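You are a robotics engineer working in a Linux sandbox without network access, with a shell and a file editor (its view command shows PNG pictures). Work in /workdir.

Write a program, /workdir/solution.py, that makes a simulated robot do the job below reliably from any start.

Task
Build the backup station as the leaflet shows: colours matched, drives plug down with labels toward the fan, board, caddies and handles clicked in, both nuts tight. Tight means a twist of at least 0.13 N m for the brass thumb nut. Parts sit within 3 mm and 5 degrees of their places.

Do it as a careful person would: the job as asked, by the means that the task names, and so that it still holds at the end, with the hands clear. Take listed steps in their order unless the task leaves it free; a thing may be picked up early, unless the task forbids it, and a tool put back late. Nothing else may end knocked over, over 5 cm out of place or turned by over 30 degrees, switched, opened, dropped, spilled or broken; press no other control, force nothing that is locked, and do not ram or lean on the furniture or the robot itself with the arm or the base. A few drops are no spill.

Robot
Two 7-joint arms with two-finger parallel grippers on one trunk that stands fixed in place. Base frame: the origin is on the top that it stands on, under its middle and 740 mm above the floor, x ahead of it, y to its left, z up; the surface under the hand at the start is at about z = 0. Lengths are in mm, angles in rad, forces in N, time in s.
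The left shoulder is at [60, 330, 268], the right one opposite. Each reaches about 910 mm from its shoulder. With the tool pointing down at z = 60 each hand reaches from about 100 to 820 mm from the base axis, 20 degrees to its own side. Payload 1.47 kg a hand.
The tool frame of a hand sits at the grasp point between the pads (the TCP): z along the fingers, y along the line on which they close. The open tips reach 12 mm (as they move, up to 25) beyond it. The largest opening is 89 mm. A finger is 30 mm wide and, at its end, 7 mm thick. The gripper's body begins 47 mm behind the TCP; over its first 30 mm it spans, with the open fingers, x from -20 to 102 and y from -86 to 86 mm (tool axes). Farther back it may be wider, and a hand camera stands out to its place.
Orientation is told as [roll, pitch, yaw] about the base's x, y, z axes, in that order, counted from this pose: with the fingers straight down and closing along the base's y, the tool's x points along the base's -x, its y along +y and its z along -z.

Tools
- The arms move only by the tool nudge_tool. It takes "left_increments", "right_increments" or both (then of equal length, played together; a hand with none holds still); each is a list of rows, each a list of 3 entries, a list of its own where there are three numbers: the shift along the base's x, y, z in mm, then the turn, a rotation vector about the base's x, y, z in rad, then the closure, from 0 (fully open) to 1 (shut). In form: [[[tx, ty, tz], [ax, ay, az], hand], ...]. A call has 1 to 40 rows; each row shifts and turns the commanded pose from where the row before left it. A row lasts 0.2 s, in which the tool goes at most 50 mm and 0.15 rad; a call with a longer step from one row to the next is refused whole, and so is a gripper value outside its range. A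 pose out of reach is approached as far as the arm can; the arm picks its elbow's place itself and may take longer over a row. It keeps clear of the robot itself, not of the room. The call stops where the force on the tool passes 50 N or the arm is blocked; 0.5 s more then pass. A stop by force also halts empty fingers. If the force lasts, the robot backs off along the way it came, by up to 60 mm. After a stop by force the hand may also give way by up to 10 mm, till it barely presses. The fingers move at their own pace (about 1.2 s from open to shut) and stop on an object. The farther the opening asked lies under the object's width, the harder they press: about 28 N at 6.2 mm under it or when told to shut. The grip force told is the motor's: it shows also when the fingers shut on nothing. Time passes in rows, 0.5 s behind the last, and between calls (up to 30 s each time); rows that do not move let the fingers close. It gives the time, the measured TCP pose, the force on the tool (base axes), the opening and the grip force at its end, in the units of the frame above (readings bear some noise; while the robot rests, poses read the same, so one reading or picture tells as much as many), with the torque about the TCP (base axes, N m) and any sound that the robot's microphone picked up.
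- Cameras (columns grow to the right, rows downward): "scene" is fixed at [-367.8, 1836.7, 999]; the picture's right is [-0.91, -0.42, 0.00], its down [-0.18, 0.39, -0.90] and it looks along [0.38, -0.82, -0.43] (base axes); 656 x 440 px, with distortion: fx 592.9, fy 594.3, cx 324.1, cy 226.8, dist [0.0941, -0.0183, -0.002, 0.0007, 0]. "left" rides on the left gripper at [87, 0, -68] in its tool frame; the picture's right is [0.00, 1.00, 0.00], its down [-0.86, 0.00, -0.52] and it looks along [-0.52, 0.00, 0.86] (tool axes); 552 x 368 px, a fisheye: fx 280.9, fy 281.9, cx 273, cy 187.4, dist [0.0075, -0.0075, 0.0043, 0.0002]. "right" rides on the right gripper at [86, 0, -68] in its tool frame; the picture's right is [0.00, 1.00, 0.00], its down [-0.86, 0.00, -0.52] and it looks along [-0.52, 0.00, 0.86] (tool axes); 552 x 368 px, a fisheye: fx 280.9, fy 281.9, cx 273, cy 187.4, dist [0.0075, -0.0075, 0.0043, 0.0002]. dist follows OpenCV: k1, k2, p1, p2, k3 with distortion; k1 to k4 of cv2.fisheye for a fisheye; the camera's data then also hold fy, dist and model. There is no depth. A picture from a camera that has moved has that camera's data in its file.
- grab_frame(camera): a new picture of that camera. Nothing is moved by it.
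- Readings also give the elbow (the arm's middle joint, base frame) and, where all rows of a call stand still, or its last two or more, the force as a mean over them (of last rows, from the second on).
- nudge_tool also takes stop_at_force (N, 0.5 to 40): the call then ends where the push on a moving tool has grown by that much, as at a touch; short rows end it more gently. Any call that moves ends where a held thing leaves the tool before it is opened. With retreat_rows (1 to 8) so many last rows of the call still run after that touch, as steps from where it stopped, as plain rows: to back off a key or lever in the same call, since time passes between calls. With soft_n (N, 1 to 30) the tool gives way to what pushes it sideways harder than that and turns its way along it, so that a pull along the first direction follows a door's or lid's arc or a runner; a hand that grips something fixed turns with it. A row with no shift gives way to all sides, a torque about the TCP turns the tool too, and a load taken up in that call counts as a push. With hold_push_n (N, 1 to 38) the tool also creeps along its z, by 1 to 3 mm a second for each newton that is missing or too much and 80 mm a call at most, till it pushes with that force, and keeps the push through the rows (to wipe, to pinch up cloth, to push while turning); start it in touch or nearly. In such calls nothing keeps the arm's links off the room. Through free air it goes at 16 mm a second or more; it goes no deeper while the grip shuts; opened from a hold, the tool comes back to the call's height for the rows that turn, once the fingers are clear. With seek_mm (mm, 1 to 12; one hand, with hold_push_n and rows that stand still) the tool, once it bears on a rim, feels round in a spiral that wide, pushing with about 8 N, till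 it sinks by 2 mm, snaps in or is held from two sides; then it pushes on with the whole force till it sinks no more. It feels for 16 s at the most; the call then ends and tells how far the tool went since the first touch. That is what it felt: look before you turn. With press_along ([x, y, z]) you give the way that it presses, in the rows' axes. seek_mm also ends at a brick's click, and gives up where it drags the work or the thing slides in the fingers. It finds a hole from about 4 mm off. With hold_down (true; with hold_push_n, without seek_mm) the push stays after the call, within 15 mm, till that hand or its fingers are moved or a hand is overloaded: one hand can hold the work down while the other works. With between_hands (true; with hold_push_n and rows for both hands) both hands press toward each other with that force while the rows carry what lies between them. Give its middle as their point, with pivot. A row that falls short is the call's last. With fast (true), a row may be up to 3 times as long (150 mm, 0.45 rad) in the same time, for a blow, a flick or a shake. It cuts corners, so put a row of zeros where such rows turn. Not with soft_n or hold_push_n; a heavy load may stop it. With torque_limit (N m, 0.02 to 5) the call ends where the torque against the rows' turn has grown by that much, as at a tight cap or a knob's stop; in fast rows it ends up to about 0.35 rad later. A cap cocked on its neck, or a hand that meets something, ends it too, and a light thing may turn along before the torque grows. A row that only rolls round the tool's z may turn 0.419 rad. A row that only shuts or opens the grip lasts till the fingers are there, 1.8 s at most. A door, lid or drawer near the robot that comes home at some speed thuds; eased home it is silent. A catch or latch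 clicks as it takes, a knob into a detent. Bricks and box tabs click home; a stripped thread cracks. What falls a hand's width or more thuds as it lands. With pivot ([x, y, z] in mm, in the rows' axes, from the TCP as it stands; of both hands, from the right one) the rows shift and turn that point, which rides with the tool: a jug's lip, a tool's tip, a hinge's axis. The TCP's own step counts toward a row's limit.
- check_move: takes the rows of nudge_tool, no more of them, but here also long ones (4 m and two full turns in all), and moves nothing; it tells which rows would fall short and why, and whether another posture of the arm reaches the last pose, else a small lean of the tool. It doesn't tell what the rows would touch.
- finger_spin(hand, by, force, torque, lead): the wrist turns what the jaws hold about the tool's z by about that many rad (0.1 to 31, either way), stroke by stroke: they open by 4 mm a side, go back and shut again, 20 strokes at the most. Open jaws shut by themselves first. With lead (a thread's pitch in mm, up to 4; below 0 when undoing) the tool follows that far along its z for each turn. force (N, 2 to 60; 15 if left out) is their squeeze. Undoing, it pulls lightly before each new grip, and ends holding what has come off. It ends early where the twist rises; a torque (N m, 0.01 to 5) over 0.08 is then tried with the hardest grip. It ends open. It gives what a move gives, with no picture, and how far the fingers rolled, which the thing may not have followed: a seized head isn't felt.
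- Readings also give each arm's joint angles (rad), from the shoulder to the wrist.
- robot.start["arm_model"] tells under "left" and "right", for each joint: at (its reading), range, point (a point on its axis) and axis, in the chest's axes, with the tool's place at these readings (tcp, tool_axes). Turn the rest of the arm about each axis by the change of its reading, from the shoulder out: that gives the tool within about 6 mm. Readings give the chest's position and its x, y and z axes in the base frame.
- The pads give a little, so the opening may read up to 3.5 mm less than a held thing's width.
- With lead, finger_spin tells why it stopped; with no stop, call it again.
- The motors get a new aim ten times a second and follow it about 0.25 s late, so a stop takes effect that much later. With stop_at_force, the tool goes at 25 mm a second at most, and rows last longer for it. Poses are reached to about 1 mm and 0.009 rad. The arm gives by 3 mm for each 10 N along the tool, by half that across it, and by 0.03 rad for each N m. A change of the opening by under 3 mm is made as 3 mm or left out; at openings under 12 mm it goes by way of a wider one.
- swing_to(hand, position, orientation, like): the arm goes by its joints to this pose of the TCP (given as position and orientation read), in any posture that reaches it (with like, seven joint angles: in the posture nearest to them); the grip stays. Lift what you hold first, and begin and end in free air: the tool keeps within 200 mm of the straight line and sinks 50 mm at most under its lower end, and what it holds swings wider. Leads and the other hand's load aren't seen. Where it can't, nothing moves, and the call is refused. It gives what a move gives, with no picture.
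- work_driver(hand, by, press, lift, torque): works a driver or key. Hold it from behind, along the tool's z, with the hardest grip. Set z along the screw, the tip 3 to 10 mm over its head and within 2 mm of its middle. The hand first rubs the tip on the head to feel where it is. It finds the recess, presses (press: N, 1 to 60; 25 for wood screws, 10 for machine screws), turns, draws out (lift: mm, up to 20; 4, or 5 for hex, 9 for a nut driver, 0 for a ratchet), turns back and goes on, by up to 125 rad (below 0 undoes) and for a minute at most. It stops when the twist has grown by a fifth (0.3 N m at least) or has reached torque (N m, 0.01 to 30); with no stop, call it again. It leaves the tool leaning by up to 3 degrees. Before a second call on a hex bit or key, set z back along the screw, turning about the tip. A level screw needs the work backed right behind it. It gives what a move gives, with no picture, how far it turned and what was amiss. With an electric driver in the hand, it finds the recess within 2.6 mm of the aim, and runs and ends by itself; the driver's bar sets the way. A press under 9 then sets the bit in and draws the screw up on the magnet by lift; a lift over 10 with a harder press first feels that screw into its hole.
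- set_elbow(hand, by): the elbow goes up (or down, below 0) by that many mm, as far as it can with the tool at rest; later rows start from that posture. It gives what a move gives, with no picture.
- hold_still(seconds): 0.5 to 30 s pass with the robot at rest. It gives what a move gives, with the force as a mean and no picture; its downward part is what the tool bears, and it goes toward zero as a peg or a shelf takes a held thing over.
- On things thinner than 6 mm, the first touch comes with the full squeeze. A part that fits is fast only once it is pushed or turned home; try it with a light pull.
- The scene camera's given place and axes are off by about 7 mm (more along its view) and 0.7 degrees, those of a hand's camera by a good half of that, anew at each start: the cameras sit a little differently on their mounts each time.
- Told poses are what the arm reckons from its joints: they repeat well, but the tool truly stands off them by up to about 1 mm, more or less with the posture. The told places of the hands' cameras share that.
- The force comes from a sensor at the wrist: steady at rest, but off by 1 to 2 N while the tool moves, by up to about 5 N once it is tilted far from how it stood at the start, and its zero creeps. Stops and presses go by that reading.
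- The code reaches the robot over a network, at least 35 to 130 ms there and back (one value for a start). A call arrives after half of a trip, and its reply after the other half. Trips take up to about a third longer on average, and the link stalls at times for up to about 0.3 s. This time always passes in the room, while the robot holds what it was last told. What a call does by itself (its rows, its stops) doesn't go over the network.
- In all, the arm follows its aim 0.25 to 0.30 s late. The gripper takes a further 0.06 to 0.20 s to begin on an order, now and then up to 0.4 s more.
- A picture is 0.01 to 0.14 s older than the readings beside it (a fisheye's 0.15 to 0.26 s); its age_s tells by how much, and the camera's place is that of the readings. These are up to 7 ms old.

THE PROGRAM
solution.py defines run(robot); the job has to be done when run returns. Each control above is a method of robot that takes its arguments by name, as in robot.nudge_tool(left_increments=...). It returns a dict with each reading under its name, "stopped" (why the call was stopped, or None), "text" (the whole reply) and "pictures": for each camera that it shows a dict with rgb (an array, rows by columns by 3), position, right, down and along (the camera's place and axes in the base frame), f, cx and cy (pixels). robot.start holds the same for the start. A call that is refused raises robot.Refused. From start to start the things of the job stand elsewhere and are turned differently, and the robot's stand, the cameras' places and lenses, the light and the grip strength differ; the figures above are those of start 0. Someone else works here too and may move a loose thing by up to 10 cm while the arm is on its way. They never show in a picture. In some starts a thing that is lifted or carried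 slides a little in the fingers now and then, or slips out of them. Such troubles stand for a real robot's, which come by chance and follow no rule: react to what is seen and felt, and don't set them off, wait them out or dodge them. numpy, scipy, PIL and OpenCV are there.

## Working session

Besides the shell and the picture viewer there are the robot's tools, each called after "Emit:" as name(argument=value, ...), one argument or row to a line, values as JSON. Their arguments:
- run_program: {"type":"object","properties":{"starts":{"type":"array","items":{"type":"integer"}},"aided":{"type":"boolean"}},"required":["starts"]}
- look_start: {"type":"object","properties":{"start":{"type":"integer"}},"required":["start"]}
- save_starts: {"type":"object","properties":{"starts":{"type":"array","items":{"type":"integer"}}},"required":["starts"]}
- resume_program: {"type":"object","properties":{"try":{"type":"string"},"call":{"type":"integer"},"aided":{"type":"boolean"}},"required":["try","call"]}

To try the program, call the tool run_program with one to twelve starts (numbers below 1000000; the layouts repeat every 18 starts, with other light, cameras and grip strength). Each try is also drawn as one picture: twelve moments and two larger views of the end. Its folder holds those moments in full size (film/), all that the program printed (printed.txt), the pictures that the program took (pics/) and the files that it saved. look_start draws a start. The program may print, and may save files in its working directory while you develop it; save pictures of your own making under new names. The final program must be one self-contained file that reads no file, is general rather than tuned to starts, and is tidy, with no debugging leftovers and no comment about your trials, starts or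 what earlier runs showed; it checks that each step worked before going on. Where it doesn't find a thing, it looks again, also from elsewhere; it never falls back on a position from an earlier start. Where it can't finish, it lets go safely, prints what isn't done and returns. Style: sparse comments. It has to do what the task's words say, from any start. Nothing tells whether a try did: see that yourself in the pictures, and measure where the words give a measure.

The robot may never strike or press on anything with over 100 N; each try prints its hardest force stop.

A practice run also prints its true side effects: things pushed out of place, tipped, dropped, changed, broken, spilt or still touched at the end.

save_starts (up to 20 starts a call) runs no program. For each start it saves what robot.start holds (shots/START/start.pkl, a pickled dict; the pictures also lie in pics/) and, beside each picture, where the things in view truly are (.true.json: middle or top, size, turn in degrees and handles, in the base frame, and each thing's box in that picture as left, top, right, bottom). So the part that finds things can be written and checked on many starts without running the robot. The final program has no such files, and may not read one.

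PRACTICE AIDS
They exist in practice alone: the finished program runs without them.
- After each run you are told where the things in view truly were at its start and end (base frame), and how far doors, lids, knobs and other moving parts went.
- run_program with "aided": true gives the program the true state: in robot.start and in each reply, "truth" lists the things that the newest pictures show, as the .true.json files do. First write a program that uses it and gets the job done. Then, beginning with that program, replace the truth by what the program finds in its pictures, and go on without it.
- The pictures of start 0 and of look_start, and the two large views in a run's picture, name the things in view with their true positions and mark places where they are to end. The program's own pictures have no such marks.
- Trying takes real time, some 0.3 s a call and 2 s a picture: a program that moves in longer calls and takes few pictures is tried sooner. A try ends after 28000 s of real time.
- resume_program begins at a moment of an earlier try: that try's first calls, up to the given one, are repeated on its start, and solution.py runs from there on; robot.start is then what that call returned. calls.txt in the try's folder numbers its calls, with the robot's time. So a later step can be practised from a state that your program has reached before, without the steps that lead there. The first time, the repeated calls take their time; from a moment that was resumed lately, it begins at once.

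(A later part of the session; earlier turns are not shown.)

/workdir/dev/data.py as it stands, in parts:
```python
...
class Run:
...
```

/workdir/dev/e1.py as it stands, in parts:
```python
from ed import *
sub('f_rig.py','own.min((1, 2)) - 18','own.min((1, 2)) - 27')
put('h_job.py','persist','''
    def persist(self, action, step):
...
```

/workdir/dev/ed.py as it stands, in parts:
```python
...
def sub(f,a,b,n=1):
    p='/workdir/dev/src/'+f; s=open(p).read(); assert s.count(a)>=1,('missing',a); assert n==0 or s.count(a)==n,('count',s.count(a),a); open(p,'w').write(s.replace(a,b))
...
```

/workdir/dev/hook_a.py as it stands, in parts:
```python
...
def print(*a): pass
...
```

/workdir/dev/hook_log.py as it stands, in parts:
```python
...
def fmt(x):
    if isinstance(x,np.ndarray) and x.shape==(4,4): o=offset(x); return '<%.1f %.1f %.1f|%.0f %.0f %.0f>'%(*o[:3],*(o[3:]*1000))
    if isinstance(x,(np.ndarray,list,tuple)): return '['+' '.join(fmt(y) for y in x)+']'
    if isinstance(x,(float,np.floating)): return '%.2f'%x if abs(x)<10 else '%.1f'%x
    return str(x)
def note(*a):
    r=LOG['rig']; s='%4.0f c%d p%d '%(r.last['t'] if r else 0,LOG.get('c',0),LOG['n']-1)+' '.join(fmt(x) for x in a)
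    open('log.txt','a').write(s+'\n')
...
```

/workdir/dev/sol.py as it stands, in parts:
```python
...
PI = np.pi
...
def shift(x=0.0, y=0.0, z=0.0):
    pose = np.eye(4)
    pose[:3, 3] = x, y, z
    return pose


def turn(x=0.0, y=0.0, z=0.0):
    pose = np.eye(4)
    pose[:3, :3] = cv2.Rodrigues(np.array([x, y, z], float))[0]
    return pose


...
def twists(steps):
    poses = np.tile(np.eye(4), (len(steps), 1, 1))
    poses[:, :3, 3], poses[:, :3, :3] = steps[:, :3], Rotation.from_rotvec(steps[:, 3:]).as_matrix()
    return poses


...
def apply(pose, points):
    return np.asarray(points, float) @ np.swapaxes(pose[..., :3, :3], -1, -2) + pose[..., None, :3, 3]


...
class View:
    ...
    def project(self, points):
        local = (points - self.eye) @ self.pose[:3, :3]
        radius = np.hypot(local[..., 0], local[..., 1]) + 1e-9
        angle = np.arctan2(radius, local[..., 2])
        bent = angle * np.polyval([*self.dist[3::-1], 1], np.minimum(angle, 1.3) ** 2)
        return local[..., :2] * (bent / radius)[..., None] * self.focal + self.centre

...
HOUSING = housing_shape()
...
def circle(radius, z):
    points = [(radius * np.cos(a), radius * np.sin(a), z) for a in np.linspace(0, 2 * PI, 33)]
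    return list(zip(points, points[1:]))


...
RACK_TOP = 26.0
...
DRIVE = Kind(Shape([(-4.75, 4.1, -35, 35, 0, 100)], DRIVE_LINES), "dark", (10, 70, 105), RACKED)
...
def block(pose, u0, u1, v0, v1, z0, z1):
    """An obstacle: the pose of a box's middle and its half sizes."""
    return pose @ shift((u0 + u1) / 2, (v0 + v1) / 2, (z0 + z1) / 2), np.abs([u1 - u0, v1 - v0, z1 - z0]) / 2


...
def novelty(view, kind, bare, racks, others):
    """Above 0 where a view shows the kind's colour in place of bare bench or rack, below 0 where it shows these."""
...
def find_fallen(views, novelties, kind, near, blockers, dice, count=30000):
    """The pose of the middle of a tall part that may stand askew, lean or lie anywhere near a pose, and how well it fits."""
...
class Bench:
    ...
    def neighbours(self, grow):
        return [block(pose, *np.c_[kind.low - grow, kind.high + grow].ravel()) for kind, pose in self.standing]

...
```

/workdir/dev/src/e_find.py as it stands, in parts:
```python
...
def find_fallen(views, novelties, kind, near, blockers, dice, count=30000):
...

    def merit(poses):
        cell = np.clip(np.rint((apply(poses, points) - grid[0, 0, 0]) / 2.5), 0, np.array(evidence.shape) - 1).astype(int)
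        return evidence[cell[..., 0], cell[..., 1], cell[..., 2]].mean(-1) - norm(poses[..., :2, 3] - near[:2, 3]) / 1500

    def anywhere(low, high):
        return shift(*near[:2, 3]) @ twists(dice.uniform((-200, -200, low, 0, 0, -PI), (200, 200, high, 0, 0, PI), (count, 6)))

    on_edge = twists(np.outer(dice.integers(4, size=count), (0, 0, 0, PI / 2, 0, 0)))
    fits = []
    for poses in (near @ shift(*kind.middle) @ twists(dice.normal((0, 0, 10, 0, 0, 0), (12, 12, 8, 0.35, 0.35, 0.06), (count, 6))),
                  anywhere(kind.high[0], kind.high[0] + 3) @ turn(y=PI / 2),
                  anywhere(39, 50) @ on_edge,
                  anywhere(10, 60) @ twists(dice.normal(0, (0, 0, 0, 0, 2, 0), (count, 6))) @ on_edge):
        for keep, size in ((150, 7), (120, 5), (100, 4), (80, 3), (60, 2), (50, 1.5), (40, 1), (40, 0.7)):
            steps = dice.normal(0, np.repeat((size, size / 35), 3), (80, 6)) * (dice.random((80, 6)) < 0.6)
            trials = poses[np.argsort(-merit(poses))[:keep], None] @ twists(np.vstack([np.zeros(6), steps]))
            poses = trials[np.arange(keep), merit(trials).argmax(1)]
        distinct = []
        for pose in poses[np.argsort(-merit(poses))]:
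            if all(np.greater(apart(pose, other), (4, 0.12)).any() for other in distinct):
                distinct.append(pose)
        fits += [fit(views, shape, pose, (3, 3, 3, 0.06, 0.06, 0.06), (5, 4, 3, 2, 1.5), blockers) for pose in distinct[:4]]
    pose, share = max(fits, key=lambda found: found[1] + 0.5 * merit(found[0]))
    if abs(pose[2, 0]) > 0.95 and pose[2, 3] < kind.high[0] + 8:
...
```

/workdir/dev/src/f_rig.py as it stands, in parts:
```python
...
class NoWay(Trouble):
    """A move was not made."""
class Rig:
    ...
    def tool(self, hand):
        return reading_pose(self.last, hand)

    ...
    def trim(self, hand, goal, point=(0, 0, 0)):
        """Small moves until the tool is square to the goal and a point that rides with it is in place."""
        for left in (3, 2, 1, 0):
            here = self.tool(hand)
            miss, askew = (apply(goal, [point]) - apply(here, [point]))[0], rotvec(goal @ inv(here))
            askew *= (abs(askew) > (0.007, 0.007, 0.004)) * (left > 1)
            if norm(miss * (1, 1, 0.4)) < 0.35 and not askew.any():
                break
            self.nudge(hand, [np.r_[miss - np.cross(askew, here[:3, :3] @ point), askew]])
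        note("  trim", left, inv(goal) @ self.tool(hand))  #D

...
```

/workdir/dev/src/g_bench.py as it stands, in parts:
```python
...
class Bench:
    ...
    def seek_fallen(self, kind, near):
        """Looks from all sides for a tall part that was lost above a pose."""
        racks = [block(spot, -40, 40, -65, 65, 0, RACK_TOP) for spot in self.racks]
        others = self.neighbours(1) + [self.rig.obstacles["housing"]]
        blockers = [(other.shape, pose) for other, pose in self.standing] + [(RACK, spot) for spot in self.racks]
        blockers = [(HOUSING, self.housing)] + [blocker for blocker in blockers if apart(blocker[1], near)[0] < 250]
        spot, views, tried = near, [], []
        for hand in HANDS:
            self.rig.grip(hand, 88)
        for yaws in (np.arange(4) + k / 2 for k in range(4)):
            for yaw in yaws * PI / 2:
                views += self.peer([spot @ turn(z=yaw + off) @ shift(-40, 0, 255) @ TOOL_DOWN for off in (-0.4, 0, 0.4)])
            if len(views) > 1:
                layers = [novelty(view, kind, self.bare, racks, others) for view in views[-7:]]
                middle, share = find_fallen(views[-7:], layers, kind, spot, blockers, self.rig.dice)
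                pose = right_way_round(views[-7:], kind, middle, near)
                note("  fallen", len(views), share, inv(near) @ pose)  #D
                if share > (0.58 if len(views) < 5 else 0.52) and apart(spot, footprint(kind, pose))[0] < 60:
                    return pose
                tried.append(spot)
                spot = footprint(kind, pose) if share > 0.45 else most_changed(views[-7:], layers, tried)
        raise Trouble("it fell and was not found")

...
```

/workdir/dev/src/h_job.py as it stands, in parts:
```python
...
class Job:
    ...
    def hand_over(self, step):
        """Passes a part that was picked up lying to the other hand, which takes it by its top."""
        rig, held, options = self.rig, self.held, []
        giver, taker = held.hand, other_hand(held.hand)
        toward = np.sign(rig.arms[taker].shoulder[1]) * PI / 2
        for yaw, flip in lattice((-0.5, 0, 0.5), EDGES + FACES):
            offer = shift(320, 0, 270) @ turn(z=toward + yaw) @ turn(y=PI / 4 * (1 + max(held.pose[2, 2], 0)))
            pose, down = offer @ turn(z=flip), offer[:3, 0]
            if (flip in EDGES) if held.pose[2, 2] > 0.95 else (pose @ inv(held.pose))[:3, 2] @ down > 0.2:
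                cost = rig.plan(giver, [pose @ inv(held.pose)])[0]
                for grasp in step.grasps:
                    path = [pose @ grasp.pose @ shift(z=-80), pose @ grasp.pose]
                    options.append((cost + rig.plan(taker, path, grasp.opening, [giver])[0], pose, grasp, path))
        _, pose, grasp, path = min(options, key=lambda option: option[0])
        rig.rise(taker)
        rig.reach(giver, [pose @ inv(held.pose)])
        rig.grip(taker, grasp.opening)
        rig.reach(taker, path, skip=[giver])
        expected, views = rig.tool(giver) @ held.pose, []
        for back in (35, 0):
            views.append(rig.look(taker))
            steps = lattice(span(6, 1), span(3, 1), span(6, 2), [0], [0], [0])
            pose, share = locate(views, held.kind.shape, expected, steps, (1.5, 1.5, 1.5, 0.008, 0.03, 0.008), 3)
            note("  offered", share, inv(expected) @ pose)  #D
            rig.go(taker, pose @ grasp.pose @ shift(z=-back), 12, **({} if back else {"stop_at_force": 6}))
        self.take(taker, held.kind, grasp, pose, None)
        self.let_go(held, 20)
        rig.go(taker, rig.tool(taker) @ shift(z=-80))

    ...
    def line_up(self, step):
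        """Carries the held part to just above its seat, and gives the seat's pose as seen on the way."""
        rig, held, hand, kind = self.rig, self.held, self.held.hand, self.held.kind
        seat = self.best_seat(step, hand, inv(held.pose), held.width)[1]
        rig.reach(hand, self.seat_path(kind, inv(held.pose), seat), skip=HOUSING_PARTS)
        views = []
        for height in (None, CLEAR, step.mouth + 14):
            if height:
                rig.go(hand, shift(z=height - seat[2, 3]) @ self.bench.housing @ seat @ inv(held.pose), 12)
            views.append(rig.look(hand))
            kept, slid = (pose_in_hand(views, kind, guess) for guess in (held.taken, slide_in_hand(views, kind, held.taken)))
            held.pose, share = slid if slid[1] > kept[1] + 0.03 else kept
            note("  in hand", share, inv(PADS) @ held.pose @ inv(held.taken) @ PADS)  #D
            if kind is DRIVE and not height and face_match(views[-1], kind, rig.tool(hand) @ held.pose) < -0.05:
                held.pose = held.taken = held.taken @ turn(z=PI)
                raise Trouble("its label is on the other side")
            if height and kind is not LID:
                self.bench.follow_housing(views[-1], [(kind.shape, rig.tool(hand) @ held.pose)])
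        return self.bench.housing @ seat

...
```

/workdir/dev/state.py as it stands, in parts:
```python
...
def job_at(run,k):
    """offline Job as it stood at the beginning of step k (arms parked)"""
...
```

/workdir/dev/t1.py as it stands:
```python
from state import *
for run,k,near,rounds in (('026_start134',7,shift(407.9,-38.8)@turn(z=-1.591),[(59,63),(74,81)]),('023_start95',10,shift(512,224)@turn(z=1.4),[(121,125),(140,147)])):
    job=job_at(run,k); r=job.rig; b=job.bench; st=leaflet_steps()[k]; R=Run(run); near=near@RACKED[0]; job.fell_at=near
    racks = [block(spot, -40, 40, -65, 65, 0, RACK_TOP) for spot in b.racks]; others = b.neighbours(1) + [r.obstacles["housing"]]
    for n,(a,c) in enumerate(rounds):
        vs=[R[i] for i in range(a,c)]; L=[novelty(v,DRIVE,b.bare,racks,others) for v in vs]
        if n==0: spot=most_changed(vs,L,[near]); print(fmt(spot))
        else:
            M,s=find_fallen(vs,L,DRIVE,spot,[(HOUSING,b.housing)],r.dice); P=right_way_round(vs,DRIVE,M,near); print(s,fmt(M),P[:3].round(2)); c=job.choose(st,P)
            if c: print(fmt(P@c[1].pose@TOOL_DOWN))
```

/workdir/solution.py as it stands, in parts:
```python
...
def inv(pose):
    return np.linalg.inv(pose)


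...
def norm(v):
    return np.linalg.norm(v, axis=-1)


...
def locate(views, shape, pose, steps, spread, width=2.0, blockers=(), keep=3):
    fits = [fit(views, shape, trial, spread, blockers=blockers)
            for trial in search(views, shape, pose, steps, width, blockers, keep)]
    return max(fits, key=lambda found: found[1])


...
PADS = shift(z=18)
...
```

View /tmp/a.png

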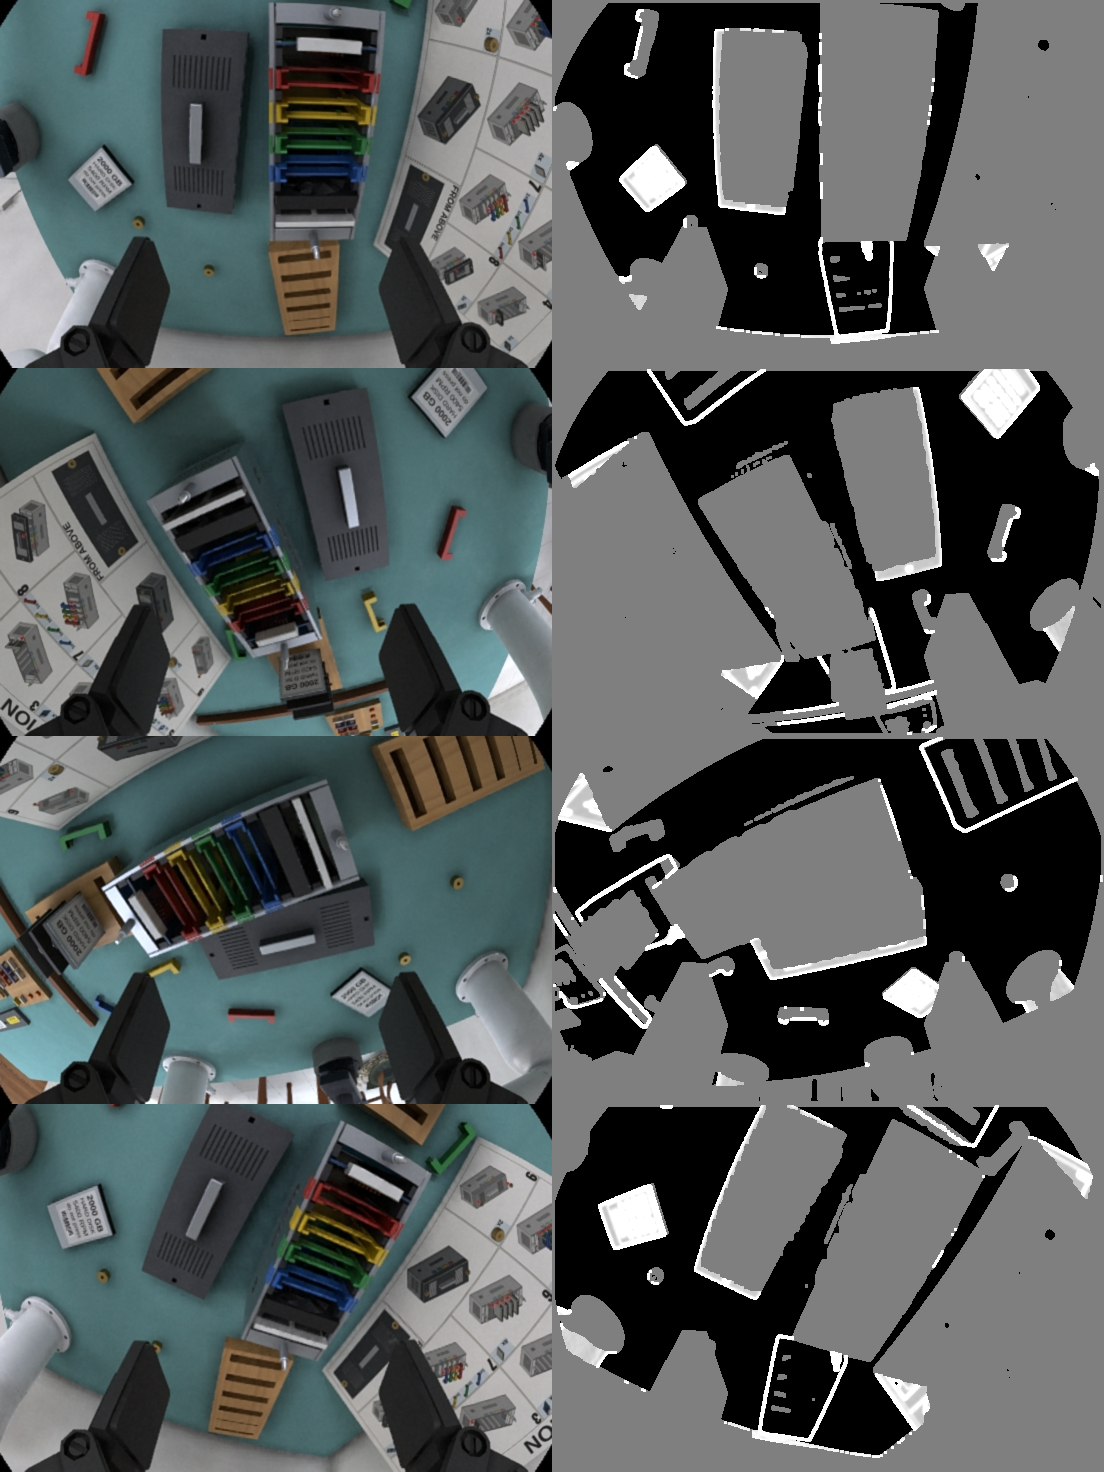

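```bash
cd /workdir/dev; cat > t2.py <<'E'
from state import *
run='026_start134'; job=job_at(run,7); r=job.rig; b=job.bench; R=Run(run)
racks = [block(spot, -40, 40, -65, 65, 0, RACK_TOP) for spot in b.racks]; others = b.neighbours(1) + [r.obstacles["housing"]]
ims=[]
for ids in ((77,78,79,80),(59,60,61,62),(74,75,76,77,78,79,80)):
    vs=[R[i] for i in ids]; L=[novelty(v,DRIVE,b.bare,racks,others) for v in vs]
    M,s=find_fallen(vs,L,DRIVE,shift(169,-81),[(HOUSING,b.housing)],r.dice); print(ids,s,fmt(M),M[2,:3].round(2))
    if not ims:
      for v,l in zip(vs,L):
        c=v.project(np.array([[150.,-93,5]]))[0].astype(int)
        im=cv2.resize(np.clip(v.rgb,0,1),None,fx=3,fy=3,interpolation=cv2.INTER_CUBIC)
        for p in v.project(apply(M@shift(*-DRIVE.middle),DRIVE.shape.points)): cv2.circle(im,tuple((p*3+1).astype(int).tolist()),1,(1,0,0),-1)
        ims.append(im[c[1]*3-150:c[1]*3+150,c[0]*3-150:c[0]*3+150])
cv2.imwrite('/tmp/a.png',(np.clip(np.hstack(ims),0,1)*255).astype(np.uint8)[...,::-1])
E
./py t2.py
```

```text
(77, 78, 79, 80) 0.3920591 <159.4 -80.7 47.3|-1354 -2301 -337> [ 0.49 -0.02 -0.87]
(59, 60, 61, 62) 0.40160584 <179.3 -87.6 42.9|152 662 -588> [-0.62 -0.05  0.78]
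(74, 75, 76, 77, 78, 79, 80) 0.652477 <151.5 -93.5 4.1|1938 500 -1937> [-1.  0. -0.]
```

View /tmp/a.png

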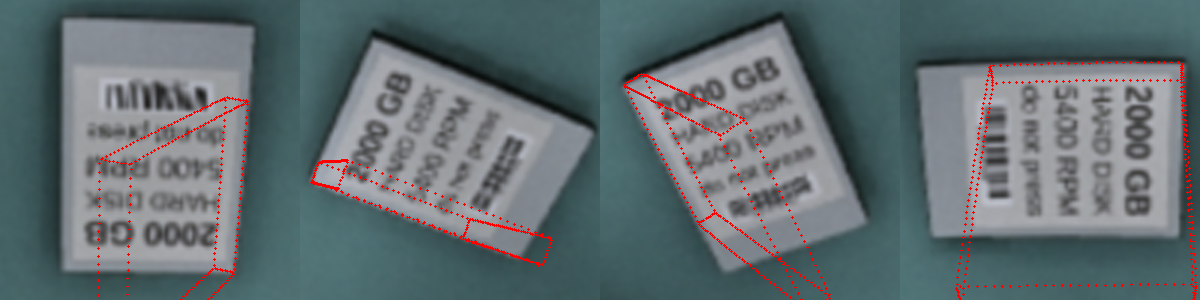

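```bash
cd /workdir/dev; cat > e.py <<'E'
from ed import *
sub('e_find.py','''    for poses in (near @ shift(*kind.middle) @ twists(dice.normal((0, 0, 10, 0, 0, 0), (12, 12, 8, 0.35, 0.35, 0.06), (count, 6))),
                  anywhere(kind.high[0], kind.high[0] + 3) @ turn(y=PI / 2),
                  anywhere(39, 50) @ on_edge,
                  anywhere(10, 60) @ twists(dice.normal(0, (0, 0, 0, 0, 2, 0), (count, 6))) @ on_edge):
''','''    askew = twists(dice.normal((0, 0, 10, 0, 0, 0), (12, 12, 8, 0.35, 0.35, 0.06), (count, 6)))
    for poses, freedom in ((near @ shift(*kind.middle) @ askew, 1),
                           (anywhere(kind.high[0], kind.high[0]) @ turn(y=PI / 2), (0, 1, 1, 1, 0, 0)),
                           (anywhere(kind.high[0], kind.high[0] + 12) @ turn(y=PI / 2), 1),
                           (anywhere(39, 50) @ on_edge, 1),
                           (anywhere(10, 60) @ twists(dice.normal(0, (0, 0, 0, 0, 2, 0), (count, 6))) @ on_edge, 1)):
''')
sub('e_find.py',"* (dice.random((80, 6)) < 0.6)\n","* (dice.random((80, 6)) < 0.6) * freedom\n")
sub('e_find.py','''    on_edge = twists(np.outer(dice.integers(4, size=count), (0, 0, 0, PI / 2, 0, 0)))
    fits = []
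    askew = twists(dice.normal((0, 0, 10, 0, 0, 0), (12, 12, 8, 0.35, 0.35, 0.06), (count, 6)))
''','''    on_edge = twists(np.outer(dice.integers(4, size=count), (0, 0, 0, PI / 2, 0, 0)))
    askew = twists(dice.normal((0, 0, 10, 0, 0, 0), (12, 12, 8, 0.35, 0.35, 0.06), (count, 6)))
    fits = []
''')
E
./py e.py; ./mk hook_log.py hook_a.py; ./py t2.py; ./py t1.py; cat drops.py | head -40; ls *.py
```

```text
(77, 78, 79, 80) 0.662367 <151.5 -93.5 4.1|1939 499 -1939> [-1.  0. -0.]
(59, 60, 61, 62) 0.37575918 <174.8 -84.0 46.2|103 660 -775> [-0.59 -0.15  0.8 ]
(74, 75, 76, 77, 78, 79, 80) 0.65867186 <151.6 -93.3 4.0|-397 1534 397> [-1. -0.  0.]
<169.0 -81.0 0.0|0 0 0>
0.64516246 <151.5 -93.5 4.1|1939 500 -1938> [[ -0.    -0.48  -0.88 195.23]
 [  0.     0.88  -0.48 -69.27]
 [  1.    -0.    -0.     4.43]]
  choice 11.3 [left True 9.33]
<140.1 -99.8 19.9|1 -0 -2636>
<355.0 348.0 0.0|0 0 0>
0.5020304 <379.6 322.1 3.9|282 1552 -282> [[  0.    -0.35   0.94 332.81]
 [  0.    -0.94  -0.35 339.73]
 [  1.     0.     0.     4.23]]
  choice 10.7 [left True 9.33]
<391.8 317.6 19.7|-0 -0 -359>
from state import *
def drops(pre='022'):
    """(run, step k, drop pose xyz, yaw, [view numbers], truth)"""
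    out=[]
    for d in sorted(glob.glob('../runs/%s*'%pre)):
        for l in open(d+'/log.txt'):
            m=re.search(r' p(\d+) +drop (\d+) <(.*)\|(.*)>',l)
            if m: cur=[d[8:],int(m[2]),twist(np.r_[list(map(float,m[3].split())),np.array(list(map(float,m[4].split())))/1e3]),int(m[1])+1]
            m=re.search(r' p(\d+) +truth (.*)',l)
            if m: cur[3]=list(range(cur[3],int(m[1])+1)); out.append(cur+[m[2]])
    return out
def crop(v,p,r=45,size=180):
    c=v.project(np.array(p,float)).astype(int); im=np.pad(img(v,0.65),((150,150),(150,150),(0,0))); c=np.clip(c,0,(552,368))+150
    return cv2.resize(im[c[1]-r:c[1]+r,c[0]-r:c[0]+r],(size,size),interpolation=cv2.INTER_CUBIC)
cand.py
closes.py
data.py
drops.py
e.py
e1.py
ed.py
f1.py
f2.py
f3.py
f4.py
fake.py
feas.py
h1.py
h2.py
h3.py
hook_a.py
hook_b.py
hook_c.py
hook_drop.py
hook_log.py
hook_show.py
hook_slip.py
hook_survey.py
hook_x.py
ih.py
lib.py
mfit.py
pfit.py
s1.py
sol.py
state.py
t.py
t1.py
t2.py
t3.py
top.py
```

```bash
cd /workdir/dev; cat > e.py <<'E'
from ed import *
sub('g_bench.py','''        for yaws in (np.arange(4) + k / 2 for k in range(4)):
            for yaw in yaws * PI / 2:
''','''        for k, enough in enumerate((0.58, 0.52, 0.48, 0.46)):
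            for yaw in (np.arange(4) + k / 2) * PI / 2:
''')
sub('g_bench.py',"if share > (0.58 if len(views) < 5 else 0.52) and","if share > enough and")
sub('f_rig.py','''            askew *= (abs(askew) > (0.007, 0.007, 0.004)) * (left > 1)
''','''            askew *= (abs(askew) > (0.007, 0.007, 0.004)) * (left > 1)
            if norm(miss) > 8:
                raise NoWay(f"the {hand} hand falls short")
''')
sub('h_job.py','''            pose, share = locate(views, held.kind.shape, expected, steps, (1.5, 1.5, 1.5, 0.008, 0.03, 0.008), 3)
            note("  offered", share, inv(expected) @ pose)  #D
''','''            pose = locate(views, held.kind.shape, expected, steps, (1.5, 1.5, 1.5, 0.008, 0.03, 0.008), 3)[0]
            note("  offered", inv(expected) @ pose)  #D
''')
sub('h_job.py','''            held.pose, share = slid if slid[1] > kept[1] + 0.03 else kept
            note("  in hand", share, inv(PADS)''','''            held.pose = slid[0] if slid[1] > kept[1] + 0.03 else kept[0]
            note("  in hand", max(slid[1], kept[1]), inv(PADS)''')
sub('f_rig.py','''        for left in (3, 2, 1, 0):
            here = self.tool(hand)''','''        for squaring in (True, True, False, False):
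            here = self.tool(hand)''')
sub('f_rig.py',"* (left > 1)","* squaring")
sub('f_rig.py','note("  trim", left, inv','note("  trim", inv')
E
./py e.py; ./mk final; ./py -m pyflakes ../solution.py 2>&1 | head; ./mk hook_log.py hook_a.py; rm -rf /tmp/src_027; cp -r src /tmp/src_027; df -h /workdir | tail -1
```

```text
python3.13: No module named pyflakes
/dev/vda        252G   19G   63G  23% /
```

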